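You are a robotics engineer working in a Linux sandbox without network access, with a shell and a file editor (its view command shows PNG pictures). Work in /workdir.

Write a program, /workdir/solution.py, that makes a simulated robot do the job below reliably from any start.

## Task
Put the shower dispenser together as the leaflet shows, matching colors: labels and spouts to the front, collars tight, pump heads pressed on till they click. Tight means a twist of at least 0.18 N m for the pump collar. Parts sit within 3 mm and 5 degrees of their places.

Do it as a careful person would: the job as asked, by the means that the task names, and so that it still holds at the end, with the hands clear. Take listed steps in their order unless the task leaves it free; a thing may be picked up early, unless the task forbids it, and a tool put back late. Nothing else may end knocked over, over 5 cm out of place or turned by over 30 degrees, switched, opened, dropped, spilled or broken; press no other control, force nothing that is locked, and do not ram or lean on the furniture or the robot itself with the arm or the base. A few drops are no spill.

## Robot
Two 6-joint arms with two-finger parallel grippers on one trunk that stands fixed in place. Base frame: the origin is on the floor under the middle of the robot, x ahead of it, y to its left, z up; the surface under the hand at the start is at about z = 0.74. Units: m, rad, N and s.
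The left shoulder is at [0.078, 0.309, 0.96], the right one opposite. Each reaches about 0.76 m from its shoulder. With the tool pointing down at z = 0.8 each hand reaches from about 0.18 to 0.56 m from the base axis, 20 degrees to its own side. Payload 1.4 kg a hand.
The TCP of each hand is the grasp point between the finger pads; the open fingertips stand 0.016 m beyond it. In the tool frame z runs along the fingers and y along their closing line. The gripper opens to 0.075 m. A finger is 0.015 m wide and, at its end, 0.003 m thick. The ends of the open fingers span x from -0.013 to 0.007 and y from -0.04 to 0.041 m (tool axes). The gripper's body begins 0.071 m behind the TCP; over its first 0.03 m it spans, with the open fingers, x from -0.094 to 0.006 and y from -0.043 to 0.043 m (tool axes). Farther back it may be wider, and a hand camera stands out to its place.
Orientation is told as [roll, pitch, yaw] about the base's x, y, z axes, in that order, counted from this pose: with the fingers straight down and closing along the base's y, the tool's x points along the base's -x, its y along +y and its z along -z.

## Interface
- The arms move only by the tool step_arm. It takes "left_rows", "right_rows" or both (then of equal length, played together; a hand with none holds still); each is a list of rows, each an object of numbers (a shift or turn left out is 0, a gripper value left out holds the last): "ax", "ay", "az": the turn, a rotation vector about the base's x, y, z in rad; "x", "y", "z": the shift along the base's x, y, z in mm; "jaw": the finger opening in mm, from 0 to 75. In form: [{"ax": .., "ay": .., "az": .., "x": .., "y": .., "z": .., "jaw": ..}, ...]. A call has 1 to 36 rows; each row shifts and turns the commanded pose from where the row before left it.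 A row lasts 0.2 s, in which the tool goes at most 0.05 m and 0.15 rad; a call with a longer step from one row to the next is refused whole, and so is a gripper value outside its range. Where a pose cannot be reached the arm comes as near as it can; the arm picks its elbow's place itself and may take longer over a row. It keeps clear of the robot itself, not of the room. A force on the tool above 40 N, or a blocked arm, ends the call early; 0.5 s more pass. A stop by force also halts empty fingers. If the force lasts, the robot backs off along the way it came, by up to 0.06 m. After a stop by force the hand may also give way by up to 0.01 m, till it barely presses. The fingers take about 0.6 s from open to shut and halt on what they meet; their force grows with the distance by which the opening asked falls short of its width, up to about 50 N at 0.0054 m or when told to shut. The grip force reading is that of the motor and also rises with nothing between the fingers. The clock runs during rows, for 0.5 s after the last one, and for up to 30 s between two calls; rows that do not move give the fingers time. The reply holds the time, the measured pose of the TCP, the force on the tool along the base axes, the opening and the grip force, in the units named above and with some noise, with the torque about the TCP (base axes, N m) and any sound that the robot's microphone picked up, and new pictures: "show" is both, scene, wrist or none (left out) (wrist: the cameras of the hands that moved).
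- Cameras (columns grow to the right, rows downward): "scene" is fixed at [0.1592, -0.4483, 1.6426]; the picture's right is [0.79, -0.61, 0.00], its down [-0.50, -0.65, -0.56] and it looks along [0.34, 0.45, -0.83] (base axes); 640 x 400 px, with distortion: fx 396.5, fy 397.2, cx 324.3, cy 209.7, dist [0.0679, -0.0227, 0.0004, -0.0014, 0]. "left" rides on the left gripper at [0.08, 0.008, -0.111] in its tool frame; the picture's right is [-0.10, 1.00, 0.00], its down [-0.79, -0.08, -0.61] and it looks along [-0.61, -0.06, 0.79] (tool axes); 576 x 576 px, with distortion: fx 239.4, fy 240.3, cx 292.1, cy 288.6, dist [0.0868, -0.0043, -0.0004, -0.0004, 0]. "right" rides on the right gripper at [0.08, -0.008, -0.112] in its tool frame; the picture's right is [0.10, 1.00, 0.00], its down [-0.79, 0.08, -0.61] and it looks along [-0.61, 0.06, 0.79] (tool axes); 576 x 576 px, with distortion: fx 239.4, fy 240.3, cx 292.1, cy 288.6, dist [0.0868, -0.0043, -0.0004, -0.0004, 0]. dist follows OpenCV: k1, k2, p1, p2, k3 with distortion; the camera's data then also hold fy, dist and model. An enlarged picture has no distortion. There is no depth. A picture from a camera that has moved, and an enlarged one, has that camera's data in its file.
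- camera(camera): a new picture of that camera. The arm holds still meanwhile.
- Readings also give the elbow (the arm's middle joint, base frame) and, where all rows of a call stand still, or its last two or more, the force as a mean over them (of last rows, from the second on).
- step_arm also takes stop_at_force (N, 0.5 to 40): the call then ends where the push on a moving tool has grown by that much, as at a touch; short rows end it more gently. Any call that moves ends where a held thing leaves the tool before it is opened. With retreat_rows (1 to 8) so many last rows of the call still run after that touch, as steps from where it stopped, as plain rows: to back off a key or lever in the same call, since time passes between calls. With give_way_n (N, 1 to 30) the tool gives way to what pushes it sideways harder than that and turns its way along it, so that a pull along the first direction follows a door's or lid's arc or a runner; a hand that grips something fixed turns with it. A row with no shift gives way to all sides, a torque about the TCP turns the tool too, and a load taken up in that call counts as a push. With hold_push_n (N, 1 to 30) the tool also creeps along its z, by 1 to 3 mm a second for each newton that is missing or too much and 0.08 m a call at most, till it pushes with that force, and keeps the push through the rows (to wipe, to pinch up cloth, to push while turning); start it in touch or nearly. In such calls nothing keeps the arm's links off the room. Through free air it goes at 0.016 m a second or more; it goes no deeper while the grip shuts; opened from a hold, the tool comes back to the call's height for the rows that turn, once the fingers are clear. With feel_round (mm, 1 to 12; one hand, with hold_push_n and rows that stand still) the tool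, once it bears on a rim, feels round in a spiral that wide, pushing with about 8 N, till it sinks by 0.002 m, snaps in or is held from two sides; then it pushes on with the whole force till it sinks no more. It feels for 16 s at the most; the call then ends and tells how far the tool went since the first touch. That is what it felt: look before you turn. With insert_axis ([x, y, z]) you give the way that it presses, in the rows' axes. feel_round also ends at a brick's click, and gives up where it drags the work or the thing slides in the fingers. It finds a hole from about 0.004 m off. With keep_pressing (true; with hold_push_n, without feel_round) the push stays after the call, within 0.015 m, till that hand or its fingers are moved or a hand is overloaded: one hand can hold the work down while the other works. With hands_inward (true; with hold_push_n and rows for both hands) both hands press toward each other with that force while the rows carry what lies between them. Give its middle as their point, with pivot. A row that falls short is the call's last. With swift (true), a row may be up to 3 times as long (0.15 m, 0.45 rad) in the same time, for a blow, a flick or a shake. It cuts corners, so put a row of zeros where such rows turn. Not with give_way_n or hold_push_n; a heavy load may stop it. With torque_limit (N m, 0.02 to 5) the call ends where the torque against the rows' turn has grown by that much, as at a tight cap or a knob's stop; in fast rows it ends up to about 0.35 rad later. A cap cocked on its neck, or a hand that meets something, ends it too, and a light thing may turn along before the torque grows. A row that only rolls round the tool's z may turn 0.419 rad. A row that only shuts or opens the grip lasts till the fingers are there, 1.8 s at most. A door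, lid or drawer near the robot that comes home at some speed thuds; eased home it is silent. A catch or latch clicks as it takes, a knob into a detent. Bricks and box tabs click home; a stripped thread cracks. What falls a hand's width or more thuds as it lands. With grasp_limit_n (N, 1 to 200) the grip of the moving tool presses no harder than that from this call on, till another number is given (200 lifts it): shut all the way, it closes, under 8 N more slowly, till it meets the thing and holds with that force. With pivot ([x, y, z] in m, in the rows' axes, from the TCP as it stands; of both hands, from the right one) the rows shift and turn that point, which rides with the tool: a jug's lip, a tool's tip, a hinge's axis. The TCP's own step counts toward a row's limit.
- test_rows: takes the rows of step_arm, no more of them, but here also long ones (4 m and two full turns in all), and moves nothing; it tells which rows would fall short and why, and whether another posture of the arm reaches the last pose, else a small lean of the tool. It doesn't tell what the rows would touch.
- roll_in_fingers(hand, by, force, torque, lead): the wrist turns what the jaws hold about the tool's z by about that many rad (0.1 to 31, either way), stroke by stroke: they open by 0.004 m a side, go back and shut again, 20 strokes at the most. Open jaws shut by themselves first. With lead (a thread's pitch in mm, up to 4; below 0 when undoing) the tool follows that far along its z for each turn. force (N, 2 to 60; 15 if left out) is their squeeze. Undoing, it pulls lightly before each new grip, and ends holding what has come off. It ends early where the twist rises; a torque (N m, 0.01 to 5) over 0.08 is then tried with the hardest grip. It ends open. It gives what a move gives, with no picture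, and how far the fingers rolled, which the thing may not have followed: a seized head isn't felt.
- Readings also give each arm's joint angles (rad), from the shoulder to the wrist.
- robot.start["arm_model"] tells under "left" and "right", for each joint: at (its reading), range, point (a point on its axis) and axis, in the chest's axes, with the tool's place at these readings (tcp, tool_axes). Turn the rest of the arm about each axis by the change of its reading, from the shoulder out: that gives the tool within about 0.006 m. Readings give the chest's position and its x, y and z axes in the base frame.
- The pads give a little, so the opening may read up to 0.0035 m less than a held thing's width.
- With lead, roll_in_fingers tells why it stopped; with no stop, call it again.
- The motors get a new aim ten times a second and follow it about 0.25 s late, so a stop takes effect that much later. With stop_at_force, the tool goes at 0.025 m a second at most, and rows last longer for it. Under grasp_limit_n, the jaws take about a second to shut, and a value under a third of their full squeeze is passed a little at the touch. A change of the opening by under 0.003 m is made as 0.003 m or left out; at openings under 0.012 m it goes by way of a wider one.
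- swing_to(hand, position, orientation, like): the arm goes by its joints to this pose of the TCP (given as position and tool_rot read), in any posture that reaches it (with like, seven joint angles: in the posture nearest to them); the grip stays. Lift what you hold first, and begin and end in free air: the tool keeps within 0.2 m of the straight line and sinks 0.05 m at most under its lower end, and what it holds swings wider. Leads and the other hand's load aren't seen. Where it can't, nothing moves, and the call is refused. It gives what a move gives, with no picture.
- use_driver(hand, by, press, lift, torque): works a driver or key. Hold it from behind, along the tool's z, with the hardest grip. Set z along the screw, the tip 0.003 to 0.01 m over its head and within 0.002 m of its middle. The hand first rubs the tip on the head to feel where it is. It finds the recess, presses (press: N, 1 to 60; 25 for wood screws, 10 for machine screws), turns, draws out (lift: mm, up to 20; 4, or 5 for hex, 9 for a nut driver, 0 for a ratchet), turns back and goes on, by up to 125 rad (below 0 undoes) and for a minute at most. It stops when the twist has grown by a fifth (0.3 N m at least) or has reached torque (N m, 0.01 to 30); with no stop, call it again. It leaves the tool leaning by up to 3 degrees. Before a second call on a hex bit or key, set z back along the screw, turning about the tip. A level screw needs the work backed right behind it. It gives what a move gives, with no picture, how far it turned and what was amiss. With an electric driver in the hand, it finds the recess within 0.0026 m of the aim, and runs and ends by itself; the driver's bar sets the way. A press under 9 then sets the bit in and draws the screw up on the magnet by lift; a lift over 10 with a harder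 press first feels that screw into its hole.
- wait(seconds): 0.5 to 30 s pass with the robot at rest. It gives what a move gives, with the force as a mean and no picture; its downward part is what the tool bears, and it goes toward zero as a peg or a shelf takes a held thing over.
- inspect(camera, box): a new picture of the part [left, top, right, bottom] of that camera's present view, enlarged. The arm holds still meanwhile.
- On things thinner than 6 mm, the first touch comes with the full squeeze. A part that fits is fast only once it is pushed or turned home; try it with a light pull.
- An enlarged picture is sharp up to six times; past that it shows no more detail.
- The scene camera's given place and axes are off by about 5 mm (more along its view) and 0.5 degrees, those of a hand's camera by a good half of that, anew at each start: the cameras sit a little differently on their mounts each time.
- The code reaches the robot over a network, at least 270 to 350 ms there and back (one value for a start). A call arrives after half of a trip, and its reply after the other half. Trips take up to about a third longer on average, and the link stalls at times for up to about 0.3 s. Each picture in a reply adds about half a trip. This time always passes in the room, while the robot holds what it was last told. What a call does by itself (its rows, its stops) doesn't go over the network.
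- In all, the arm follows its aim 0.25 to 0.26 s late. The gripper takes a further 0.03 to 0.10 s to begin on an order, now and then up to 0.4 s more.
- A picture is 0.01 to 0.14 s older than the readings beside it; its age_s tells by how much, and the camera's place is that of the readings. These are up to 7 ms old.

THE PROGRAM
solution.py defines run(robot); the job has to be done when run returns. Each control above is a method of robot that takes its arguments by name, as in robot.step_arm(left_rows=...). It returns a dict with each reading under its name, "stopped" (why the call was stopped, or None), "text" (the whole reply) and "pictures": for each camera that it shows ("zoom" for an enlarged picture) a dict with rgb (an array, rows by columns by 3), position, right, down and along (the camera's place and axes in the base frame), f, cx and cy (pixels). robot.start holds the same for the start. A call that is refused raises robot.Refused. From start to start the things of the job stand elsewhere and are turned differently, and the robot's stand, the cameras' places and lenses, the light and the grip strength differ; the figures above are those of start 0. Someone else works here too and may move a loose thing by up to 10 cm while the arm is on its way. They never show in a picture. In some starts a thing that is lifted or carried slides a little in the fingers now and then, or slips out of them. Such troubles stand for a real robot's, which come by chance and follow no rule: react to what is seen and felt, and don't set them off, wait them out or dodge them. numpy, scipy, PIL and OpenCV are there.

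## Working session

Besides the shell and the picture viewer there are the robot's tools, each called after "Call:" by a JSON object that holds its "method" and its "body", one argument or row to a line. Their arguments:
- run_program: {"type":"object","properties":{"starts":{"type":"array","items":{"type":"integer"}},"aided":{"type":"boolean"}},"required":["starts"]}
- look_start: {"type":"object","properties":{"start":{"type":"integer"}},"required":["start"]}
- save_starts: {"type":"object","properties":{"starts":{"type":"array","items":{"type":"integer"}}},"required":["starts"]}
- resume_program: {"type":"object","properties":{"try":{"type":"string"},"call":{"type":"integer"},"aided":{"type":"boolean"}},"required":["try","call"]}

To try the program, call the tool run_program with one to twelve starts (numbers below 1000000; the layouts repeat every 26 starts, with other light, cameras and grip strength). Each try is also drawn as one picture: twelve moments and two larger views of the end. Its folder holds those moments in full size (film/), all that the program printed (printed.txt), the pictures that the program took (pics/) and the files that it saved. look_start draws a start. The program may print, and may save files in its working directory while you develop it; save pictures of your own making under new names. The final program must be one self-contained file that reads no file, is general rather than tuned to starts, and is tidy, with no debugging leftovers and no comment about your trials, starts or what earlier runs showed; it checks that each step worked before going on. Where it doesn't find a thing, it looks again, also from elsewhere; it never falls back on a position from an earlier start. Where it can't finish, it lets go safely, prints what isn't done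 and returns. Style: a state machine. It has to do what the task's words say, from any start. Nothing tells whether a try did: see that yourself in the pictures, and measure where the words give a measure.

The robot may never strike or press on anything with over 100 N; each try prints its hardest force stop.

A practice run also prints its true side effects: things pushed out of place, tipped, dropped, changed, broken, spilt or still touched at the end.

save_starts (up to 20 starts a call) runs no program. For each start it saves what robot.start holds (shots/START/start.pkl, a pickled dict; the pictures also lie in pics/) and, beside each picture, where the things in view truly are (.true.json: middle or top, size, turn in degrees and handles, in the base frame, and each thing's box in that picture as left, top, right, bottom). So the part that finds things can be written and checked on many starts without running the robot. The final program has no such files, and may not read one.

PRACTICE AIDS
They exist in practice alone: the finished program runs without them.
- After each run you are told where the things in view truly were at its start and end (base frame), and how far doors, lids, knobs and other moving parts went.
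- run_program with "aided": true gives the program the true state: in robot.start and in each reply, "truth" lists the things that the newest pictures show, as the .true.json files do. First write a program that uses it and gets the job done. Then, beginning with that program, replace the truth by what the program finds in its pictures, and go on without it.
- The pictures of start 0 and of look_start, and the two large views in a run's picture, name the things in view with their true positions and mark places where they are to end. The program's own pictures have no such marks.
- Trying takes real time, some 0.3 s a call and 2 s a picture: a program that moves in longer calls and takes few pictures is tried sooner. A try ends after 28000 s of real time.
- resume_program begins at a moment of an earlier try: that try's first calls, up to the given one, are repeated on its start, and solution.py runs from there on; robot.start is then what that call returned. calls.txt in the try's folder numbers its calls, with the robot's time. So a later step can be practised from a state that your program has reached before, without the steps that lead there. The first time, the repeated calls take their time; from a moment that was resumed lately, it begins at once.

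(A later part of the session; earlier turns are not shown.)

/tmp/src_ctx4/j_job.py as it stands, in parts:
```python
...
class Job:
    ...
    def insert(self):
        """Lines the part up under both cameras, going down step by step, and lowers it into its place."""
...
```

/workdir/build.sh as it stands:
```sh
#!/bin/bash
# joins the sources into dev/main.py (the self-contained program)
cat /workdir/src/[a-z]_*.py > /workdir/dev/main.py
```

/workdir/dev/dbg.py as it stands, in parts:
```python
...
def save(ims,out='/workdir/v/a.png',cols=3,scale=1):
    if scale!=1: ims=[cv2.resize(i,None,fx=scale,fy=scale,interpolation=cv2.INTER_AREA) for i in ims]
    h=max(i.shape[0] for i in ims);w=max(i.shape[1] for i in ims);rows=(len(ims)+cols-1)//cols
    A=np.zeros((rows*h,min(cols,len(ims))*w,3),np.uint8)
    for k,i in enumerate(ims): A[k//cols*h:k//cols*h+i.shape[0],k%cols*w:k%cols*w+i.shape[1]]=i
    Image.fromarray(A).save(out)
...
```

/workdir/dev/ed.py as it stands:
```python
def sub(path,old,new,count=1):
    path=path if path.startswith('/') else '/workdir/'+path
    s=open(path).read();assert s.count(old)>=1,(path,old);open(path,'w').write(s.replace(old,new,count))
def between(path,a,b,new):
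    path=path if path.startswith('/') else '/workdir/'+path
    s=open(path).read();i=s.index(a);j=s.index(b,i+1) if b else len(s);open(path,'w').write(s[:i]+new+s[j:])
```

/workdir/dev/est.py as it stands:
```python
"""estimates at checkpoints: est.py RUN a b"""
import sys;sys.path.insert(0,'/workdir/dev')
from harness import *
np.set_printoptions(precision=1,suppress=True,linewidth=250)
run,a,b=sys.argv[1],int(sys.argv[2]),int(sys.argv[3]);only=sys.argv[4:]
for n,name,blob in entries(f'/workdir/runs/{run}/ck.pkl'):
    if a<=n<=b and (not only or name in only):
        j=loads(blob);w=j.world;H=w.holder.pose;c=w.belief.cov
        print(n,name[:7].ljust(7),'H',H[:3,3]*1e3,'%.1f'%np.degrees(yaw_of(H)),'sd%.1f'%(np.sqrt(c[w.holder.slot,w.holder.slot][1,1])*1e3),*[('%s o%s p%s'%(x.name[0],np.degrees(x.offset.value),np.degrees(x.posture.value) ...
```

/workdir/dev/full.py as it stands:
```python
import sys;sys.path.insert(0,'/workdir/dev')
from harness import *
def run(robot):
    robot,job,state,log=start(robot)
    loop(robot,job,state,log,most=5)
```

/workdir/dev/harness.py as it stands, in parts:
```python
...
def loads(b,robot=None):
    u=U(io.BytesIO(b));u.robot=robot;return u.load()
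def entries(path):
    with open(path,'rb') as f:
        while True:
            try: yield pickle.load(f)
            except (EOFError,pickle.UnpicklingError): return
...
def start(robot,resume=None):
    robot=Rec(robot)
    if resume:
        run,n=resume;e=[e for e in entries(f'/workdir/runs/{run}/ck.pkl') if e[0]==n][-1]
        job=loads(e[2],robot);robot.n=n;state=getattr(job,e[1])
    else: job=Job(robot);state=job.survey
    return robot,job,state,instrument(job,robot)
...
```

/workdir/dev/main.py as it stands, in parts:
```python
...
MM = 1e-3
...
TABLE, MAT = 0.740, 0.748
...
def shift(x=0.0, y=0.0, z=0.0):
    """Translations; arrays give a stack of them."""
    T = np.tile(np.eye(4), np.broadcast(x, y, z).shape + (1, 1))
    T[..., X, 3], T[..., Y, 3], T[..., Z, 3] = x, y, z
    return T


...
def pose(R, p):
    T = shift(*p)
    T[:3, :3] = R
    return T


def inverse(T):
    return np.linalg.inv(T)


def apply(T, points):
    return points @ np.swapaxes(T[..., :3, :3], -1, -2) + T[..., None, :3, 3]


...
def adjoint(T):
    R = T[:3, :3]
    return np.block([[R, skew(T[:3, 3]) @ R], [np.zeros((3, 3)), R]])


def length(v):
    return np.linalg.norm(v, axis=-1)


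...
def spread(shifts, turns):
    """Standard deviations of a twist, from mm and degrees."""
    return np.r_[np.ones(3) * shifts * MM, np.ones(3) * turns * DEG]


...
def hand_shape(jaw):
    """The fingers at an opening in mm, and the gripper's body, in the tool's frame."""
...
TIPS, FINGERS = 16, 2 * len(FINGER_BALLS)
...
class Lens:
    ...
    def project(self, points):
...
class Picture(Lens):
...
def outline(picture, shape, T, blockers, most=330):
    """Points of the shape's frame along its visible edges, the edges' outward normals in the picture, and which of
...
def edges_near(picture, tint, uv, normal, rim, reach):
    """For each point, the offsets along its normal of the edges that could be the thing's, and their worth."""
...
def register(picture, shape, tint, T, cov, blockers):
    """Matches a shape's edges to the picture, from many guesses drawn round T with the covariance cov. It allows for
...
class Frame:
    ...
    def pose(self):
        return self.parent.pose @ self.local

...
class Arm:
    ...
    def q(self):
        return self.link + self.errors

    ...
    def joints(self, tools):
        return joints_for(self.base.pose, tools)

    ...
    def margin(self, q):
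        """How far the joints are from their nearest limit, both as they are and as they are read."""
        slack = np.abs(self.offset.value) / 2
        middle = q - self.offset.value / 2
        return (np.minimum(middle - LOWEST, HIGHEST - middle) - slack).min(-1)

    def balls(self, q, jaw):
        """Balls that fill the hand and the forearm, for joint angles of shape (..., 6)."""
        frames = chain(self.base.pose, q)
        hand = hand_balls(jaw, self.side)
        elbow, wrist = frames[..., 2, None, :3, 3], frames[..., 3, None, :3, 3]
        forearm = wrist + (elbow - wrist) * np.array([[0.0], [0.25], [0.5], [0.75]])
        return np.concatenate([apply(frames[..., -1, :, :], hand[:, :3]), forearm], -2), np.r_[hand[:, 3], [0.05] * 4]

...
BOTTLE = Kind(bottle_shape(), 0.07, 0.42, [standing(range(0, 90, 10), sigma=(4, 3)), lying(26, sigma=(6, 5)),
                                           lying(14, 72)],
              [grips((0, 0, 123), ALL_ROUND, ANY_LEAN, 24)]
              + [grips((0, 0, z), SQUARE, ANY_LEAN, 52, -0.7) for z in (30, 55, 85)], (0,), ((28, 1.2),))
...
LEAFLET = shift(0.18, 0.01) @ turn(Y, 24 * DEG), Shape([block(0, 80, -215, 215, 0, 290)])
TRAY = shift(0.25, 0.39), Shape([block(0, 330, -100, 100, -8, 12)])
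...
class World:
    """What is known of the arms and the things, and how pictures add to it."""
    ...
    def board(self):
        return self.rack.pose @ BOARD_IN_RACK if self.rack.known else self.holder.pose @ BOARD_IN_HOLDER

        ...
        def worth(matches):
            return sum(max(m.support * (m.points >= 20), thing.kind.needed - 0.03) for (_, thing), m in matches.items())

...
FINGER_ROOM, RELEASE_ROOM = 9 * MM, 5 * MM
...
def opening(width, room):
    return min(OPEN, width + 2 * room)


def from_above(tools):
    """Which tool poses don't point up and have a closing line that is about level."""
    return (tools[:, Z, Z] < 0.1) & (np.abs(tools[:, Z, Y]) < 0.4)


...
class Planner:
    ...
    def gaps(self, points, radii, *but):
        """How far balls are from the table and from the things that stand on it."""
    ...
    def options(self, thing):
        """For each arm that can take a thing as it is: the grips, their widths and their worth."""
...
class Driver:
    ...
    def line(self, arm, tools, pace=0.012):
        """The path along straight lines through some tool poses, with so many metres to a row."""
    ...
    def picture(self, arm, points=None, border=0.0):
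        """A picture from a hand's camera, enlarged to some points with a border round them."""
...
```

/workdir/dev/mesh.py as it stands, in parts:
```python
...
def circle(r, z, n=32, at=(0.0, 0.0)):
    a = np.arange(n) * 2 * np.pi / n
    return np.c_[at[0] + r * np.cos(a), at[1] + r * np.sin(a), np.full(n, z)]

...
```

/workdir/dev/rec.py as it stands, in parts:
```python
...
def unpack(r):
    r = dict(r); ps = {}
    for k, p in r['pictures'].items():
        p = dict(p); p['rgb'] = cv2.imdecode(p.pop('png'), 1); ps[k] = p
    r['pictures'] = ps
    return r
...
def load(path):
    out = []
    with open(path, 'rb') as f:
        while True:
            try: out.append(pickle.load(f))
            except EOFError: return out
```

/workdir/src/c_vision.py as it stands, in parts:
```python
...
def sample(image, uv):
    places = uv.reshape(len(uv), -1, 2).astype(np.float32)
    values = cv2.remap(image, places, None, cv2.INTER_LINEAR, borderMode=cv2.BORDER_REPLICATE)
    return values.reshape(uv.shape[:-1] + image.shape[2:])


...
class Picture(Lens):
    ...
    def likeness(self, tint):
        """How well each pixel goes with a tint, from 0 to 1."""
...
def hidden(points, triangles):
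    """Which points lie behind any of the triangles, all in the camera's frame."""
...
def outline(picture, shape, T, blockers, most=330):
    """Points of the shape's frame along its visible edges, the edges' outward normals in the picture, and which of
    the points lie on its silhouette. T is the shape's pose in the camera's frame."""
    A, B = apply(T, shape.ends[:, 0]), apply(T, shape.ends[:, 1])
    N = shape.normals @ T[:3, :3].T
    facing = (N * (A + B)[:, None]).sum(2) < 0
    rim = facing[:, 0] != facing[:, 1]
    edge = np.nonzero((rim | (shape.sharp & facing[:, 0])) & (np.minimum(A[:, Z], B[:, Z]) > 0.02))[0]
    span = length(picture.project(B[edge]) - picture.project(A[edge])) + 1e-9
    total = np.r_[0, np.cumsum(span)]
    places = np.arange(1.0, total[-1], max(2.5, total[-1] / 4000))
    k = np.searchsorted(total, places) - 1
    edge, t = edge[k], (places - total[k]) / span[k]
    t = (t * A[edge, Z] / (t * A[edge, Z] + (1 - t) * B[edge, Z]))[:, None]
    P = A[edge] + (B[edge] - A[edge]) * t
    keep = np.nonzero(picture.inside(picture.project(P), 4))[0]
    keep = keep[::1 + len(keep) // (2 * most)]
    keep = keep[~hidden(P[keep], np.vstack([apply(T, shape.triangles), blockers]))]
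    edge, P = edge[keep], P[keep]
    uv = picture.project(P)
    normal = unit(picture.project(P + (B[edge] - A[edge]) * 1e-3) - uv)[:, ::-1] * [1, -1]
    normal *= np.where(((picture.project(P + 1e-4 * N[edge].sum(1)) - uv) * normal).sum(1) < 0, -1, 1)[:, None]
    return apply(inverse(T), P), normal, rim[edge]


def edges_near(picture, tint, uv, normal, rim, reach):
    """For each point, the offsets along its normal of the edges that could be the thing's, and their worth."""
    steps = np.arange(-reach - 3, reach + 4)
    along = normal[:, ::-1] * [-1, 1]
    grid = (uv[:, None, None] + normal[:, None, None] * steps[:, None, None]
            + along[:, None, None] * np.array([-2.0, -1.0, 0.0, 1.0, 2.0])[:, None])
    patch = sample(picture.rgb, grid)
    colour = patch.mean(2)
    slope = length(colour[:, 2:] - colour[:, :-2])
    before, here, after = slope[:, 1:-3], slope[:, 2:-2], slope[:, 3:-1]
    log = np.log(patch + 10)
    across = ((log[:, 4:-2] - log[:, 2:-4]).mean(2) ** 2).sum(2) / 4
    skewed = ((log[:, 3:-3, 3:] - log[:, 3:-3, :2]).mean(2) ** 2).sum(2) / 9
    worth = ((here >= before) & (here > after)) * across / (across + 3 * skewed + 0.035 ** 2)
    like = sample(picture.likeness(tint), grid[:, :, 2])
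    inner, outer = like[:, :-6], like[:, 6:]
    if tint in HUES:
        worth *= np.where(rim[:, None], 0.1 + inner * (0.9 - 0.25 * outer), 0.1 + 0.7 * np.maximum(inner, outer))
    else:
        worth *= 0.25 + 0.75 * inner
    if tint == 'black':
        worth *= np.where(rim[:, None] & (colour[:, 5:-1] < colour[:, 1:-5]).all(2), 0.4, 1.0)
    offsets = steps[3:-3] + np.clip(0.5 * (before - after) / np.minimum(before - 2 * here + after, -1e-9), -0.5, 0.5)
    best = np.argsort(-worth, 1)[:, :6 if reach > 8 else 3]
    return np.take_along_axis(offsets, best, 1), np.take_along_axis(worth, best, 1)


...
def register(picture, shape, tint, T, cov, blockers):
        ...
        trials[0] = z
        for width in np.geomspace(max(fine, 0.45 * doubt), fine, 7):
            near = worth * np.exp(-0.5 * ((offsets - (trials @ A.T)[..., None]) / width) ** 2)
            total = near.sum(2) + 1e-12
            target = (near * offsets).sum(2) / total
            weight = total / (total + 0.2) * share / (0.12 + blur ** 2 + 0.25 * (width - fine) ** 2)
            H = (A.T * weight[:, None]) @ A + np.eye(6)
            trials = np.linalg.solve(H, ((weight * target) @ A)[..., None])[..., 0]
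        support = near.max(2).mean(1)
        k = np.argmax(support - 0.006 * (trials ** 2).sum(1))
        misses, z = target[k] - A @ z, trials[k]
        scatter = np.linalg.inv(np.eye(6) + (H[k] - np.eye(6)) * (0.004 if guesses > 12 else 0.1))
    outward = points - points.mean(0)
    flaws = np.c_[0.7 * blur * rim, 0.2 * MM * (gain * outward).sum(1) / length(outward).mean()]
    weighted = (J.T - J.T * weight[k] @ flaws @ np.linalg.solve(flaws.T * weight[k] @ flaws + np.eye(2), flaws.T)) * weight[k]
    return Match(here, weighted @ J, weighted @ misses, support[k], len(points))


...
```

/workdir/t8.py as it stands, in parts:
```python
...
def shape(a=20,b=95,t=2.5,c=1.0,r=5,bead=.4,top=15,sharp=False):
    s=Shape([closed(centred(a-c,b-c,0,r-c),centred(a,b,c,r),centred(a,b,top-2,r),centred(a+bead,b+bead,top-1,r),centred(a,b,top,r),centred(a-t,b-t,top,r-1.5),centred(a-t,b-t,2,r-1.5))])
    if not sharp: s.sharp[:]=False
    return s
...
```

```bash
cd /workdir; awk '$1>=122 && $1<=140' runs/018_start27/log.txt | cut -c1-150; python3 dev/tr.py 018_start27 126 138 shampoo; python3 ov.py 018_start27 129 133 s=.7 p=1
```

```text
123 165    see 122 holder 0.69/330 d=1.1 0.3deg
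123 165    see 122 purple bottle 0.34/423 d=1.0 0.8deg
123 165    see 123 holder 0.60/296 d=0.3 0.0deg
123 165    see 123 purple bottle 0.46/355 d=2.1 0.7deg
123 165    doubt
123 165    see 122 purple bottle 0.45/366 d=16.8 7.1deg
123 165    see 123 purple bottle 0.39/343 d=5.1 0.6deg
123 165    see 122 holder 0.30/325 d=3.4 3.0deg
123 165    see 123 holder 0.57/321 d=7.8 5.0deg
123 165 DONE purple bottle [ 0.1 -0.1 -0.8] [ 0.2 -0.2 -0.3] ([0.536, -0.021, 0.82], -93.0, 0)
123 165 == choose purple bottle left lean 53 head 22  cpu 15
123 165 == approach teal bottle left lean 53 head 22  cpu 15
127 165    see 127 teal bottle 0.43/534 d=0.9 0.8deg
127 165    doubt
127 165    see 127 teal bottle 0.46/533 d=0.7 0.9deg
127 165 == grasp teal bottle left lean 30 head 14  cpu 16
129 165    see 129 teal bottle 0.34/298 d=0.5 0.2deg
129 165    doubt
129 165    see 129 teal bottle 0.35/297 d=0.6 0.6deg
130 180   nudge [ 0.    0.38  0.   -0.71  0.41  0.  ] err [ 0.22  0.04 -0.18  0.15 -0.23 -0.46] lead [-0.27  0.67  0.36 -1.03  0.89  0.39]
130 180   settle 1 calls [0.35 1.18 0.55]
133 180    see 133 teal bottle 0.29/527 d=1.0 0.8deg
133 180    doubt
133 180    see 133 teal bottle 0.29/528 d=1.0 0.8deg
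133 180 TROUBLE the teal bottle is not in the hand as it should be
133 180 == recover teal bottle left lean 29 head 13  cpu 16
133 180 == choose teal bottle left lean 29 head 13  cpu 16
133 180 == carry teal bottle left lean 29 head 13  cpu 16
134 188 == align teal bottle left lean 31 head -51  cpu 16
134 188   miss 8.8 h 48.9 [ 8.76 -0.22]
137 188    see 136 holder 0.65/219 d=2.9 0.7deg
137 188    see 136 teal bottle 0.34/468 d=1.2 0.2deg
137 188    see 137 holder 0.68/230 d=1.0 0.5deg
137 188    see 137 teal bottle 0.52/285 d=0.9 0.2deg
137 188    doubt
137 188    see 136 teal bottle 0.34/468 d=1.2 0.2deg
137 188    see 137 teal bottle 0.53/286 d=3.7 0.8deg
137 188    see 137 holder 0.71/224 d=1.4 0.5deg
137 188    see 136 holder 0.62/247 d=5.8 0.6deg
137 188   miss 2.7 h 32.9 [-2.61 -0.85]
138 193   nudge [ 0.    0.    0.    0.    0.   -1.09] err [ 0.13 -0.31  0.56 -0.3  -0.02 -0.02] lead [-0.31  0.33 -0.84  0.54 -0.31 -0.48]
140 193    see 139 holder 0.65/241 d=1.5 0.1deg
140 193    see 139 teal bottle 0.36/470 d=0.2 0.0deg
140 193    see 140 holder 0.68/230 d=0.3 0.1deg
140 193    see 140 teal bottle 0.53/286 d=0.3 0.1deg
140 193    doubt
140 193    see 139 teal bottle 0.34/468 d=0.2 0.1deg
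140 193    see 140 teal bottle 0.53/290 d=3.6 0.9deg
140 193    see 139 holder 0.62/262 d=5.3 0.6deg
140 193    see 140 holder 0.69/229 d=4.0 0.4deg
140 193   miss 1.5 h 33.0 [-1.34  0.44]
126 step l t175 n9 p[462, 281, 900] F[0, 2, 2] Tz-0.07 w48.4 g0 | shampo (462, 283, 812) y-26 t0
127 insp l
128 step l t178 n5 p[457, 282, 870] F[-1, 0, 1] Tz-0.04 w42.5 g0
129 insp l
130 step l t180 n3 p[459, 283, 869] F[-2, 0, 0] Tz0.03 w42.5 g0
131 step l t181 n1 p[459, 284, 868] F[0, 0, 2] Tz-0.07 w22.6 g51
132 step l t183 n4 p[457, 284, 915] F[0, 0, -2] Tz0.01 w22.6 g50 | shampo (459, 283, 858) y-26 t1
133 insp l
134 step l t188 n17 p[546, 52, 926] F[5, -2, 2] Tz0.06 w22.6 g50 | shampo (543, 44, 869) y-91 t1
135 step l t190 n3 p[539, 53, 910] F[-8, 4, -3] Tz-0.01 w22.6 g50 | shampo (535, 46, 853) y-91 t1
136 insp l | shampo (536, 46, 853) y-91 t0
137 insp r
138 step l t193 n5 p[539, 54, 910] F[1, 0, 0] Tz0.03 w22.6 g50 | shampo (536, 47, 853) y-92 t1
```

View /workdir/v/a.png

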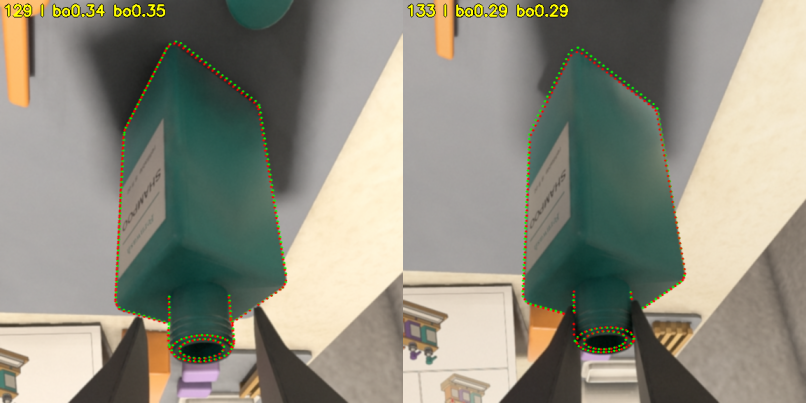

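```bash
cd /workdir; cat > /tmp/t4.py <<'EOF'
import sys;sys.path.insert(0,'/workdir/dev')
from harness import *
for run in ('018_start26','018_start27'):
    e=list(entries(f'/workdir/runs/{run}/ck.pkl'))[-1];job=loads(e[2]);w=job.world;b=w.bottles[2];k=BOTTLE;arm=w.arms[0]
    print(run,'base',b.pose[:3,3]*1e3,'axis',b.pose[:3,2],'x',b.pose[:3,0],'centre',b.centre*1e3,'board',w.board[:3,3]*1e3)
    T=b.pose@k.grips;q=arm.joints(T);m=np.degrees(np.minimum(arm.margin(q),arm.margin(arm.joints(shift(z=k.lift)@T))));ok=from_above(T)
    for i in [i for i in np.argsort(-m) if ok[i]][:10]:
        g=job.planner.gaps(*arm.balls(q[i],opening(k.widths[i],FINGER_ROOM)),b)
        print(i,m[i].round(),np.degrees(q[i]).round(),'tips %.1f rest %.1f @%d'%(g[:TIPS].min()*1e3,g[TIPS:].min()*1e3,TIPS+g[TIPS:].argmin()),k.widths[i],'z',T[i,:3,2],'y',T[i,:3,1],'x',T[i,:3,0],T[i,:3,3]*1e3)
    print([ (a.name,len(g)) for a,g,_,_ in job.planner.options(b)])
EOF
python3 /tmp/t4.py; python3 -c "
import cv2,glob,numpy as np
a=cv2.imread(sorted(glob.glob('runs/018_start26/film/*'))[-1]);b=cv2.imread(sorted(glob.glob('runs/018_start27/film/*'))[-1]);cv2.imwrite('v/a.png',np.hstack([a,b]));print(a.shape)"
```

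```text
018_start26 base [755.54 175.77 763.27] axis [0.27 0.96 0.01] x [ 0.96 -0.27 -0.05] centre [772.73 237.93 763.86] board [552.43 -13.42 740.04]
1339 -61.0 [ -9. 114. -34.  76.  50.  80.] tips -0.4 rest 2.7 @50 0.024 z [ 0.39  0.72 -0.57] y [-0.92  0.26 -0.3 ] x [ 0.07 -0.64 -0.76] [785.99 289.99 767.84]
1303 -61.0 [ -7. 112. -34.  77.  42.  79.] tips -3.8 rest 16.5 @16 0.024 z [ 0.39  0.63 -0.67] y [-0.92  0.26 -0.3 ] x [ 0.02 -0.73 -0.68] [785.96 290.53 768.41]
1375 -62.0 [-10. 116. -35.  75.  59.  80.] tips 3.7 rest -13.1 @50 0.024 z [ 0.38  0.8  -0.47] y [-0.92  0.26 -0.3 ] x [ 0.12 -0.54 -0.83] [786.07 289.52 767.21]
1267 -62.0 [ -5. 112. -34.  79.  34.  78.] tips -6.6 rest 16.3 @16 0.024 z [ 0.39  0.53 -0.75] y [-0.92  0.26 -0.3 ] x [-0.03 -0.81 -0.59] [785.97 291.13 768.9 ]
1411 -63.0 [-11. 118. -38.  74.  66.  81.] tips 8.9 rest -27.9 @50 0.024 z [ 0.36  0.86 -0.36] y [-0.92  0.26 -0.3 ] x [ 0.17 -0.43 -0.89] [786.18 289.14 766.54]
1231 -64.0 [ -3. 112. -36.  81.  26.  77.] tips -9.0 rest 16.1 @16 0.024 z [ 0.38  0.42 -0.82] y [-0.92  0.26 -0.3 ] x [-0.09 -0.87 -0.49] [786.01 291.79 769.33]
133 -64.0 [ -8. 115. -37.  83.  21. -97.] tips -2.1 rest 12.1 @21 0.024 z [ 0.37  0.3  -0.88] y [ 0.92 -0.26  0.3 ] x [0.14 0.92 0.37] [786.1  292.5  769.66]
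169 -65.0 [ -7. 113. -37.  85.  13. -99.] tips -5.3 rest 13.9 @21 0.024 z [ 0.35  0.18 -0.92] y [ 0.92 -0.26  0.3 ] x [0.18 0.95 0.26] [786.23 293.23 769.91]
97 -65.0 [-10. 117. -38.  82.  29. -96.] tips 1.8 rest 5.4 @35 0.024 z [ 0.38  0.42 -0.82] y [ 0.92 -0.26  0.3 ] x [0.09 0.87 0.49] [786.01 291.79 769.33]
1447 -66.0 [-13. 121. -40.  72.  74.  80.] tips 15.2 rest -41.0 @50 0.024 z [ 0.33  0.91 -0.24] y [-0.92  0.26 -0.3 ] x [ 0.21 -0.32 -0.92] [786.32 288.84 765.82]
[]
018_start27 base [714.37 261.78 764.64] axis [ 1.   -0.09 -0.01] x [ 0.01 -0.01  1.  ] centre [778.62 256.11 764.19] board [519.49 -16.92 740.09]
1674 44.0 [ -4.  74.  71. -39.  -1.  -1.] tips 10.2 rest -51.2 @50 0.052000000000000005 z [ 0.96 -0.08 -0.27] y [0.09 1.   0.01] x [-0.26  0.04 -0.96] [738.49 259.63 766.02]
1670 41.0 [ -4.  73.  66. -25.  -1.  -1.] tips 9.9 rest -31.5 @50 0.052000000000000005 z [ 0.92 -0.08 -0.39] y [0.09 1.   0.01] x [-0.39  0.05 -0.92] [738.75 259.6  766.77]
1678 36.0 [ -4.  77.  73. -52.  -1.  -1.] tips 10.5 rest -70.0 @50 0.052000000000000005 z [ 0.99 -0.09 -0.14] y [0.09 1.   0.01] x [-0.14  0.02 -0.99] [738.33 259.66 765.26]
1846 36.0 [ -4.  82.  62. -45.  -1.  -1.] tips 5.6 rest -70.1 @50 0.052000000000000005 z [ 0.99 -0.09 -0.14] y [0.09 1.   0.01] x [-0.14  0.02 -0.99] [763.24 257.46 765.08]
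1842 33.0 [ -4.  79.  59. -32.  -1.  -1.] tips 4.7 rest -51.4 @50 0.052000000000000005 z [ 0.96 -0.08 -0.27] y [0.09 1.   0.01] x [-0.26  0.04 -0.96] [763.39 257.43 765.85]
1666 31.0 [-4. 74. 57. -9. -1. -1.] tips 9.7 rest -11.3 @50 0.052000000000000005 z [ 0.86 -0.07 -0.51] y [0.09 1.   0.01] x [-0.5   0.06 -0.86] [739.1  259.56 767.47]
1838 26.0 [ -4.  79.  51. -17.  -1.  -1.] tips 4.0 rest -31.7 @50 0.052000000000000005 z [ 0.92 -0.08 -0.39] y [0.09 1.   0.01] x [-0.39  0.05 -0.92] [763.65 257.4  766.59]
2014 16.0 [ -4.  91.  42. -34.  -1.  -1.] tips 5.4 rest -70.3 @50 0.052000000000000005 z [ 0.99 -0.09 -0.14] y [0.09 1.   0.01] x [-0.14  0.02 -0.99] [793.12 254.82 764.88]
1662 14.0 [-4. 79. 40.  9. -1. -1.] tips 9.4 rest -1.6 @27 0.052000000000000005 z [ 0.79 -0.06 -0.61] y [0.09 1.   0.01] x [-0.61  0.06 -0.79] [739.53 259.51 768.12]
1834 12.0 [-4. 83. 37.  1. -1. -1.] tips 3.3 rest -11.5 @50 0.052000000000000005 z [ 0.86 -0.07 -0.51] y [0.09 1.   0.01] x [-0.5   0.06 -0.86] [764.   257.36 767.29]
[]
(400, 640, 3)
```

View /workdir/v/a.png

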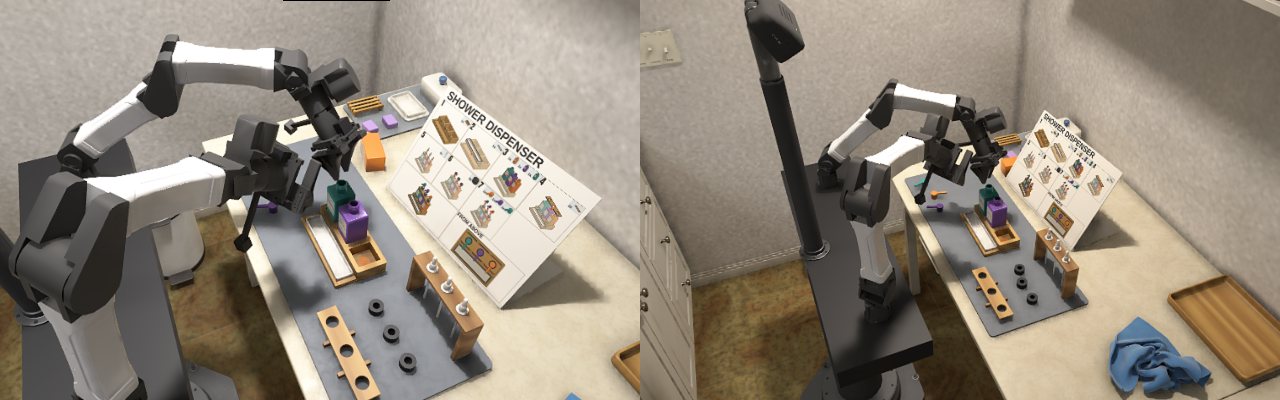

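```bash
cd /workdir
cat > dev/sup.py <<'EOF'
"""support of true and of displaced poses on recorded pictures"""
import sys;sys.path.insert(0,'/workdir/dev')
from harness import *
import rec
W=World(pickle.load(open('/workdir/shots/0/start.pkl','rb')));TH={t.name:t for t in W.things}
R=np.random.default_rng(0);out=[]
for spec in sys.argv[2:]:
    run,last,every=spec.split(':');ov={}
    for e in entries(f'/workdir/runs/{run}/ov.pkl'):
        d=ov.setdefault(e[0],{})
        if e[1] not in d or e[3]>d[e[1]][3]: d[e[1]]=e
    k=0
    for n,name,kw,r,tag in entries(f'/workdir/runs/{run}/rec.pkl'):
        if n>int(last): break
        if n not in ov or not r['pictures']: continue
        k+=1
        if k%int(every): continue
        p=Picture(list(rec.unpack(r)['pictures'].values())[0],None)
        for _,nm,T,sup,poses,hands in ov[n].values():
            t=TH[nm];bl=np.vstack([apply(P,TH[k].shape.triangles) for k,P in poses.items() if k!=nm]+[apply(P,hand_shape(round(w/MM)).triangles) for P,w in hands])
            A=adjoint(shift(*t.shape.centre));cov=lambda a,b:(A*spread(a,b)**2)@A.T
            m=register(p,t.shape,t.tint,T,cov(1,.7),bl)
            if m.points<20: continue
            a=R.uniform(0,7);f=register(p,t.shape,t.tint,shift(.022*np.cos(a),.022*np.sin(a))@T,cov(4,3),bl)
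            far=length((f.T-T)@np.r_[t.shape.centre,1])>.008
            out.append((run,n,nm,m.support,m.points,f.support if far and f.points>=20 else np.nan,f.points))
pickle.dump(out,open(sys.argv[1],'wb'))
for key in ('holder','rack','trough','bottle','yoke','pump','collar','head'):
    for lo,hi in ((20,100),(100,999)):
        s=np.array([(o[3],o[5]) for o in out if key in o[2] and lo<=o[4]<hi])
        if len(s): print(key,lo,len(s),'true',np.percentile(s[:,0],[0,3,10,50]),'false',np.nanpercentile(s[:,1],[50,90,97,100]))
EOF
(time python3 dev/sup.py /tmp/s0.pkl 018_start33:585:2 > /tmp/o1) 2>&1 | grep real & python3 dev/sup.py /tmp/s1.pkl 018_start26:120:1 018_start27:152:1 > /tmp/o2; wait; cat /tmp/o1; echo; cat /tmp/o2
```

```text
real	0m50.279s
holder 20 4 true [0.8  0.8  0.81 0.88] false [0.78 0.81 0.81 0.81]
holder 100 25 true [0.51 0.51 0.51 0.64] false [0.26 0.39 0.47 0.51]
rack 100 3 true [0.66 0.66 0.66 0.67] false [0.41 0.41 0.41 0.41]
trough 100 11 true [0.66 0.67 0.68 0.72] false [0.35 0.63 0.69 0.71]
bottle 20 29 true [0.13 0.13 0.23 0.78] false [0.08 0.14 0.25 0.39]
bottle 100 67 true [0.33 0.36 0.4  0.54] false [0.12 0.3  0.44 0.51]
yoke 100 6 true [0.54 0.55 0.56 0.59] false [0.12 0.16 0.17 0.18]
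pump 20 14 true [0.29 0.32 0.37 0.64] false [0.11 0.24 0.39 0.47]
pump 100 48 true [0.49 0.52 0.59 0.71] false [0.12 0.19 0.33 0.42]
collar 100 52 true [0.56 0.57 0.58 0.64] false [0.1  0.18 0.25 0.36]
head 20 2 true [0.6  0.6  0.6  0.62] false [0.05 0.05 0.05 0.05]
head 100 15 true [0.51 0.51 0.52 0.54] false [0.07 0.11 0.13 0.14]

holder 100 83 true [0.53 0.56 0.58 0.67] false [0.29 0.47 0.49 0.52]
trough 100 37 true [0.54 0.67 0.71 0.79] false [0.35 0.62 0.66 0.7 ]
bottle 20 2 true [0.82 0.82 0.82 0.85] false [0.23 0.32 0.34 0.35]
bottle 100 75 true [0.29 0.34 0.37 0.52] false [0.11 0.34 0.42 0.5 ]
head 20 5 true [0.63 0.64 0.66 0.8 ] false [0.13 0.21 0.21 0.22]
```

```bash
cd /workdir; cat > /tmp/e3.py <<'EOF'
import sys;sys.path.insert(0,'/workdir/dev')
from ed import *
sub('src/c_vision.py','''    keep = keep[~hidden(P[keep], np.vstack([apply(T, shape.triangles), blockers]))]
''','''    itself = apply(T, shape.triangles)
    keep = keep[~hidden(P[keep], np.vstack([itself, blockers]))]
''')
sub('src/c_vision.py','''    return apply(inverse(T), P), normal, rim[edge]
''','''    beyond = 3 * (P + np.c_[normal, np.zeros(len(P))] * 0.7 * MM)
    return apply(inverse(T), P), normal, rim[edge] & ~hidden(beyond, itself)
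''')
sub('src/c_vision.py','''        support = near.max(2).mean(1)
''','''        count = np.where(rim, 1.0, 0.3)
        count /= (np.abs(normal @ normal.T) ** 8 @ count + 0.15 * count.sum())
        support = near.max(2) @ count / count.sum()
''')
EOF
python3 /tmp/e3.py; ./build.sh; python3 dev/sup.py /tmp/s0.pkl 018_start33:585:2 > /tmp/o1 & python3 dev/sup.py /tmp/s1.pkl 018_start26:120:1 018_start27:152:1 > /tmp/o2; wait; cat /tmp/o1; echo; cat /tmp/o2
```

```text
holder 20 4 true [0.73 0.73 0.74 0.82] false [0.12 0.16 0.17 0.17]
holder 100 25 true [0.5  0.5  0.51 0.66] false [0.22 0.37 0.41 0.41]
rack 100 3 true [0.65 0.65 0.66 0.69] false [0.27 0.34 0.35 0.36]
trough 100 11 true [0.63 0.64 0.65 0.7 ] false [0.29 0.68 0.69 0.7 ]
bottle 20 28 true [0.12 0.14 0.25 0.75] false [0.06 0.13 0.22 0.29]
bottle 100 68 true [0.36 0.37 0.41 0.52] false [0.12 0.29 0.36 0.4 ]
yoke 100 6 true [0.56 0.57 0.59 0.63] false [0.1  0.17 0.19 0.2 ]
pump 20 15 true [0.25 0.31 0.41 0.62] false [0.12 0.21 0.27 0.31]
pump 100 47 true [0.44 0.52 0.57 0.72] false [0.12 0.2  0.26 0.35]
collar 100 52 true [0.54 0.55 0.58 0.65] false [0.14 0.21 0.27 0.29]
head 20 2 true [0.61 0.61 0.61 0.62] false [0.07 0.09 0.09 0.09]
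head 100 15 true [0.5  0.5  0.5  0.53] false [0.07 0.1  0.1  0.1 ]

holder 100 83 true [0.54 0.57 0.58 0.71] false [0.28 0.42 0.47 0.56]
trough 100 37 true [0.63 0.65 0.7  0.79] false [0.3  0.56 0.66 0.67]
bottle 20 2 true [0.83 0.83 0.83 0.85] false [0.19 0.24 0.25 0.25]
bottle 100 75 true [0.29 0.32 0.36 0.49] false [0.12 0.27 0.31 0.42]
head 20 5 true [0.66 0.67 0.68 0.8 ] false [0.07 0.13 0.14 0.14]
```

```bash
cd /workdir; cat > /tmp/t5.py <<'EOF'
import sys;sys.path.insert(0,'/workdir/dev')
from harness import *
import rec
from dbg import save
W=World(pickle.load(open('/workdir/shots/0/start.pkl','rb')));TH={t.name:t for t in W.things}
o=sorted([x for f in ('/tmp/s0.pkl','/tmp/s1.pkl') for x in pickle.load(open(f,'rb')) if 'bottle' in x[2] and x[4]>100],key=lambda x:x[3])[:12:2];print([x[:4] for x in o])
ims=[]
for run,n0,nm,*_ in o:
    e=max((e for e in entries(f'/workdir/runs/{run}/ov.pkl') if e[0]==n0 and e[1]==nm),key=lambda e:e[3])
    r=next(x[3] for x in entries(f'/workdir/runs/{run}/rec.pkl') if x[0]==n0)
    p=Picture(list(rec.unpack(r)['pictures'].values())[0],None);_,_,T,sup,poses,hands=e;t=TH[nm]
    bl=np.vstack([apply(P,TH[k].shape.triangles) for k,P in poses.items() if k!=nm]+[apply(P,hand_shape(round(w/MM)).triangles) for P,w in hands])
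    A=adjoint(shift(*t.shape.centre));m=register(p,t.shape,t.tint,T,(A*spread(1,.7)**2)@A.T,bl)
    pts,nor,rim=outline(p,t.shape,m.T,bl);uv=p.project(apply(m.T,pts));off,wo=edges_near(p,t.tint,uv,nor,rim,6)
    im=np.uint8(255*(p.rgb/255)**.7).copy()
    for q,nn,of,w,ri in zip(uv,nor,off,wo,rim):
        k=np.argmax(w*np.exp(-.5*(of/3)**2))
        cv2.line(im,tuple((q*16).astype(int).tolist()),tuple(((q+nn*of[k]*6)*16).astype(int).tolist()),(255,255,255),1,cv2.LINE_AA,4) if ri and w[k]>.2 else 0
        cv2.circle(im,tuple((q*16).astype(int).tolist()),24 if ri else 12,(int(255*(1-w[k])),int(255*w[k]),0),-1,cv2.LINE_AA,4)
    ims.append(im)
save(ims,cols=3,scale=.8)
EOF
python3 /tmp/t5.py
```

```text
[('018_start27', 133, 'teal bottle', np.float64(0.28845646000827924)), ('018_start26', 109, 'teal bottle', np.float64(0.3195674211724373)), ('018_start26', 106, 'teal bottle', np.float64(0.3274315165201541)), ('018_start27', 143, 'teal bottle', np.float64(0.3313491797041056)), ('018_start27', 129, 'teal bottle', np.float64(0.3595517327552872)), ('018_start27', 105, 'purple bottle', np.float64(0.36475994274843093))]
```

View /workdir/v/a.png

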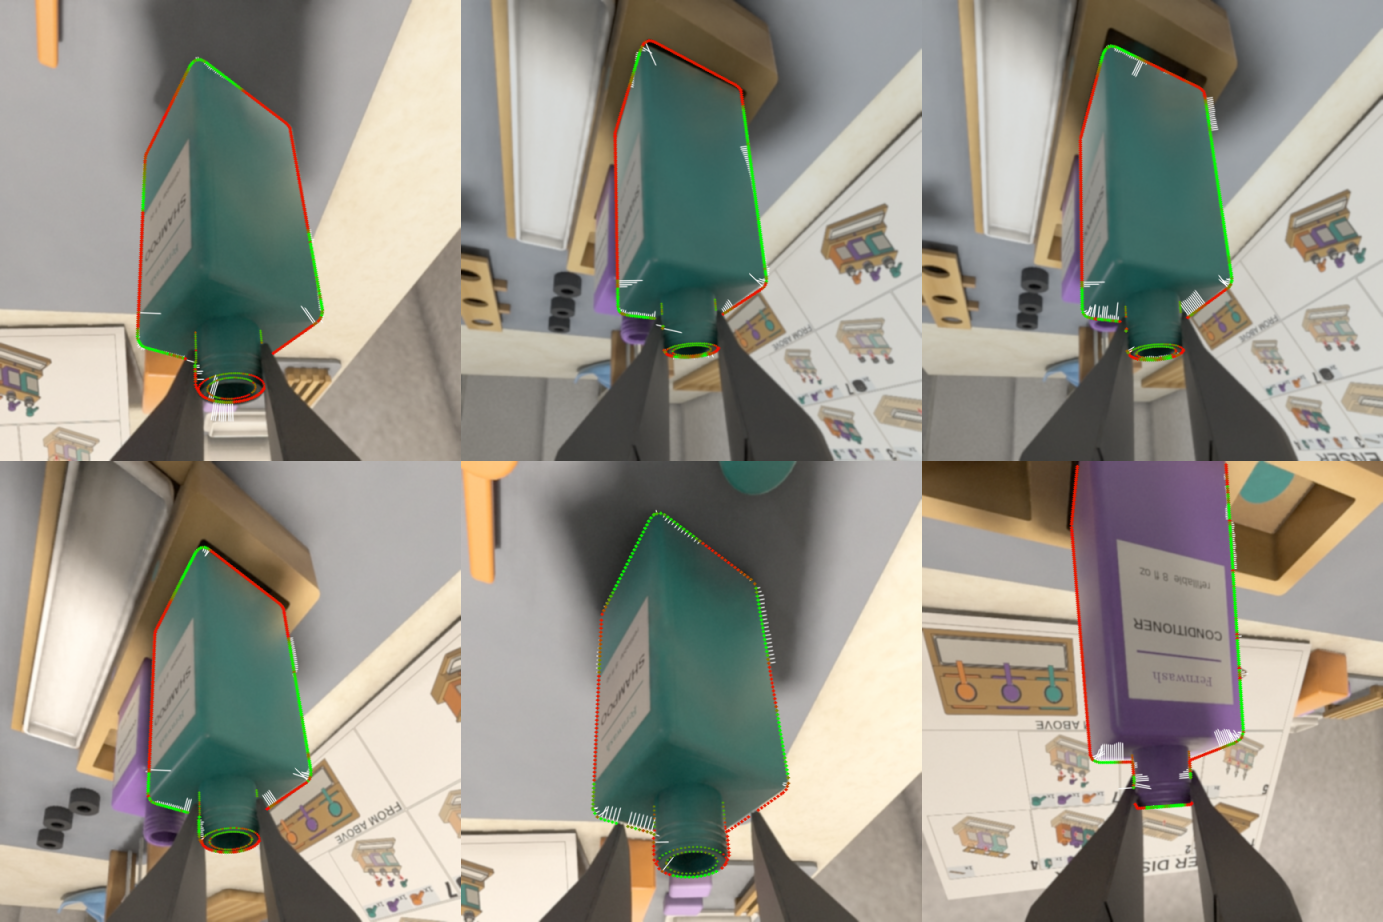

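```bash
cd /workdir; cat > /tmp/e4.py <<'EOF'
import sys;sys.path.insert(0,'/workdir/dev')
from ed import *
sub('src/c_vision.py','''0.1 + 0.7 * np.maximum(inner, outer))
''','''0.1 + 0.7 * np.maximum(inner, outer))
        # A glossy side goes pale towards its edge; the colour deeper inside then speaks for it.
        deep = sample(picture.likeness(tint), uv[:, None] - normal[:, None] * np.array([[10.0], [20.0], [35.0]]))
        worth *= np.clip(0.75 * deep.max(1) / (worth.max(1) + 1e-6), 1, 8)[:, None]
''')
EOF
python3 /tmp/e4.py; ./build.sh; python3 dev/sup.py /tmp/s0.pkl 018_start33:585:2 > /tmp/o1 & python3 dev/sup.py /tmp/s1.pkl 018_start26:120:1 018_start27:152:1 > /tmp/o2; wait; cat /tmp/o1; echo; cat /tmp/o2
```

```text
holder 20 4 true [0.81 0.81 0.81 0.84] false [0.14 0.16 0.17 0.17]
holder 100 25 true [0.53 0.53 0.54 0.68] false [0.27 0.43 0.46 0.51]
rack 100 3 true [0.68 0.68 0.69 0.76] false [0.32 0.37 0.38 0.38]
trough 100 11 true [0.63 0.64 0.65 0.7 ] false [0.29 0.68 0.69 0.7 ]
bottle 20 28 true [0.12 0.14 0.25 0.83] false [0.09 0.21 0.45 0.51]
bottle 100 68 true [0.4  0.45 0.47 0.6 ] false [0.17 0.38 0.46 0.53]
yoke 100 6 true [0.61 0.62 0.63 0.68] false [0.16 0.24 0.26 0.27]
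pump 20 15 true [0.25 0.31 0.41 0.62] false [0.12 0.21 0.27 0.31]
pump 100 47 true [0.44 0.52 0.57 0.72] false [0.12 0.2  0.26 0.35]
collar 100 52 true [0.54 0.55 0.58 0.65] false [0.14 0.21 0.27 0.29]
head 20 2 true [0.66 0.66 0.66 0.68] false [0.12 0.17 0.18 0.18]
head 100 15 true [0.62 0.63 0.64 0.66] false [0.1  0.13 0.16 0.17]

holder 100 83 true [0.56 0.59 0.61 0.73] false [0.31 0.48 0.51 0.6 ]
trough 100 37 true [0.63 0.65 0.7  0.79] false [0.3  0.56 0.66 0.67]
bottle 20 2 true [0.88 0.88 0.88 0.88] false [0.29 0.3  0.3  0.3 ]
bottle 100 75 true [0.46 0.47 0.51 0.59] false [0.18 0.35 0.44 0.47]
head 20 5 true [0.69 0.7  0.71 0.81] false [0.13 0.22 0.24 0.24]
```

```bash
cd /workdir; cat > /tmp/e5.py <<'EOF'
import sys;sys.path.insert(0,'/workdir/dev')
from ed import *
between('src/c_vision.py','''        worth *= np.where(rim[:, None], 0.1 + inner''','''    else:
        worth *= 0.25''','''        strongest = worth.max(1)
        worth *= np.where(rim[:, None], 0.1 + inner * (0.9 - 0.25 * outer), 0.1 + 0.7 * np.maximum(inner, outer))
        # A glossy side goes pale towards its edge; the colour deeper inside then speaks for it.
        deep = sample(picture.likeness(tint), uv[:, None] - normal[:, None] * np.array([[10.0], [20.0], [35.0]]))
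        worth *= np.maximum(0.75 * deep.max(1) * strongest / (worth.max(1) + 1e-6), 1)[:, None]
''')
EOF
python3 /tmp/e5.py; ./build.sh; python3 dev/sup.py /tmp/s0.pkl 018_start33:585:2 > /tmp/o1 & python3 dev/sup.py /tmp/s1.pkl 018_start26:120:1 018_start27:152:1 > /tmp/o2; wait; grep -E "holder|bottle|yoke|head" /tmp/o1 /tmp/o2; ls dev; grep -h "search" runs/018*/log.txt | wc -l
```

```text
/tmp/o1:holder 20 4 true [0.72 0.73 0.75 0.83] false [0.15 0.15 0.16 0.16]
/tmp/o1:holder 100 25 true [0.51 0.51 0.52 0.67] false [0.23 0.36 0.41 0.41]
/tmp/o1:bottle 20 28 true [0.12 0.14 0.25 0.8 ] false [0.06 0.14 0.25 0.43]
/tmp/o1:bottle 100 68 true [0.39 0.42 0.45 0.57] false [0.12 0.31 0.36 0.39]
/tmp/o1:yoke 100 6 true [0.57 0.58 0.6  0.65] false [0.11 0.19 0.21 0.22]
/tmp/o1:head 20 2 true [0.63 0.63 0.64 0.65] false [0.06 0.06 0.06 0.06]
/tmp/o1:head 100 15 true [0.59 0.59 0.59 0.62] false [0.08 0.1  0.11 0.11]
/tmp/o2:holder 100 83 true [0.55 0.57 0.59 0.72] false [0.28 0.41 0.47 0.57]
/tmp/o2:bottle 20 2 true [0.86 0.86 0.86 0.86] false [0.23 0.26 0.27 0.27]
/tmp/o2:bottle 100 75 true [0.42 0.45 0.5  0.57] false [0.13 0.29 0.36 0.42]
/tmp/o2:head 20 5 true [0.67 0.67 0.69 0.8 ] false [0.12 0.19 0.21 0.21]
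__pycache__
calib.py
dbg.py
ed.py
est.py
fitshape.py
full.py
harness.py
kin.py
main.py
mesh.py
mock.py
rec.py
simple.py
sup.py
tools.py
tr.py
92
```

```bash
cd /workdir; python3 - <<'EOF'
import json,glob,pickle
for s in range(13):
    seen={}
    for k in (s,s+26,s+52):
        for f in glob.glob(f'/workdir/shots/{k}/pics/*.true.json'):
            t=json.load(open(f));t=t if isinstance(t,list) else t.get('things',t)
            for x in t: seen[x['name']]=x
    b=seen.get('dispenser board');l=seen.get('dispenser leaflet')
    print(s,b and b['centre'],l and (l['centre'],l['yaw'],l['tilt'],l.get('size')),[n for n in seen if not any(k in n for k in('pump','bottle','yoke','trough','holder','board','leaflet'))])
for run in sorted(glob.glob('/workdir/runs/01[18]_*')):
    seen={}
    try:
        with open(run+'/rec.pkl','rb') as f:
            for i in range(40):
                r=pickle.load(f)[3]
                for x in r.get('truth',[]): seen.setdefault(x['name'],x)
    except Exception as e: pass
    b=seen.get('dispenser board');l=seen.get('dispenser leaflet')
    print(run[-11:],b and b['centre'],l and (l['centre'],l['yaw'],l['tilt'],l.get('size')),[(n,x['centre']) for n,x in seen.items() if not any(k in n for k in('pump','bottle','yoke','trough','holder','board','leaflet'))])
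EOF
```

```text
0 [0.548, -0.02, 0.803] None []
1 [0.498, -0.02, 0.803] None []
2 [0.448, 0.13, 0.803] None []
3 [0.498, 0.03, 0.803] None []
4 [0.498, 0.08, 0.803] None []
5 [0.548, -0.02, 0.803] None []
6 [0.498, 0.08, 0.803] None []
7 [0.398, -0.02, 0.803] None []
8 [0.448, -0.02, 0.803] None []
9 [0.398, 0.03, 0.803] None []
10 [0.448, -0.02, 0.803] None []
11 [0.398, 0.13, 0.803] None []
12 [0.398, 0.13, 0.803] None []
011_start26 [0.548, -0.02, 0.803] None []
011_start27 [0.498, -0.02, 0.803] None []
011_start28 [0.448, 0.13, 0.803] None []
011_start29 [0.498, 0.03, 0.803] None []
011_start30 [0.498, 0.08, 0.803] None []
011_start31 [0.548, -0.02, 0.803] None []
011_start32 [0.498, 0.08, 0.803] None []
011_start34 [0.448, -0.02, 0.803] None []
011_start35 [0.398, 0.03, 0.803] None []
011_start36 [0.448, -0.02, 0.803] None [('lavender guest soap', [0.717, 0.33, 0.759]), ('bamboo drain grid', [0.75, 0.428, 0.759])]
011_start37 [0.398, 0.13, 0.803] None []
011_start38 [0.398, 0.13, 0.803] None []
018_start26 [0.548, -0.02, 0.803] None [('lavender guest soap', [0.817, 0.33, 0.759]), ('bamboo drain grid', [0.85, 0.428, 0.759])]
018_start27 [0.498, -0.02, 0.803] None [('lavender guest soap', [0.767, 0.33, 0.759]), ('bamboo drain grid', [0.8, 0.428, 0.759])]
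018_start33 [0.398, -0.02, 0.803] None [('lavender guest soap', [0.667, 0.33, 0.759])]
```

```bash
cd /workdir; cat > /tmp/t6.py <<'EOF'
import sys,json;sys.path.insert(0,'/workdir/dev')
from harness import *
from dbg import save
B={0:(.548,-.02),1:(.498,-.02),2:(.448,.13),3:(.498,.03),4:(.498,.08),5:(.548,-.02),6:(.498,.08),7:(.398,-.02),8:(.448,-.02),9:(.398,.03),10:(.448,-.02),11:(.398,.13),12:(.398,.13)}
ims=[]
for s in (1,27,2,6,8,11):
    raw=pickle.load(open(f'/workdir/shots/{s}/start.pkl','rb'))['pictures']['scene'];p=Picture(raw,None);V=inverse(p.read);board=shift(*B[s%26],TABLE)
    c=p.project(apply(V@board,np.array([[.22,.12,.08]])))[0];k=3;o=np.clip(c-[95,80],0,[640-190,400-160]).astype(int)
    im=cv2.resize(raw['rgb'][o[1]:o[1]+160,o[0]:o[0]+190],None,fx=k,fy=k,interpolation=cv2.INTER_CUBIC)
    for T,sh in (LEAFLET,TRAY):
        for e in sh.ends[sh.sharp]:
            uv=((p.project(apply(V@board@T,e))-o+.5)*k).astype(int);cv2.line(im,tuple(uv[0].tolist()),tuple(uv[1].tolist()),(255,0,0),1,cv2.LINE_AA)
    cv2.putText(im,str(s),(4,22),0,.7,(255,255,0),2);ims.append(im)
save(ims,cols=3,scale=.85)
EOF
python3 /tmp/t6.py
```

```text
(no output)
```

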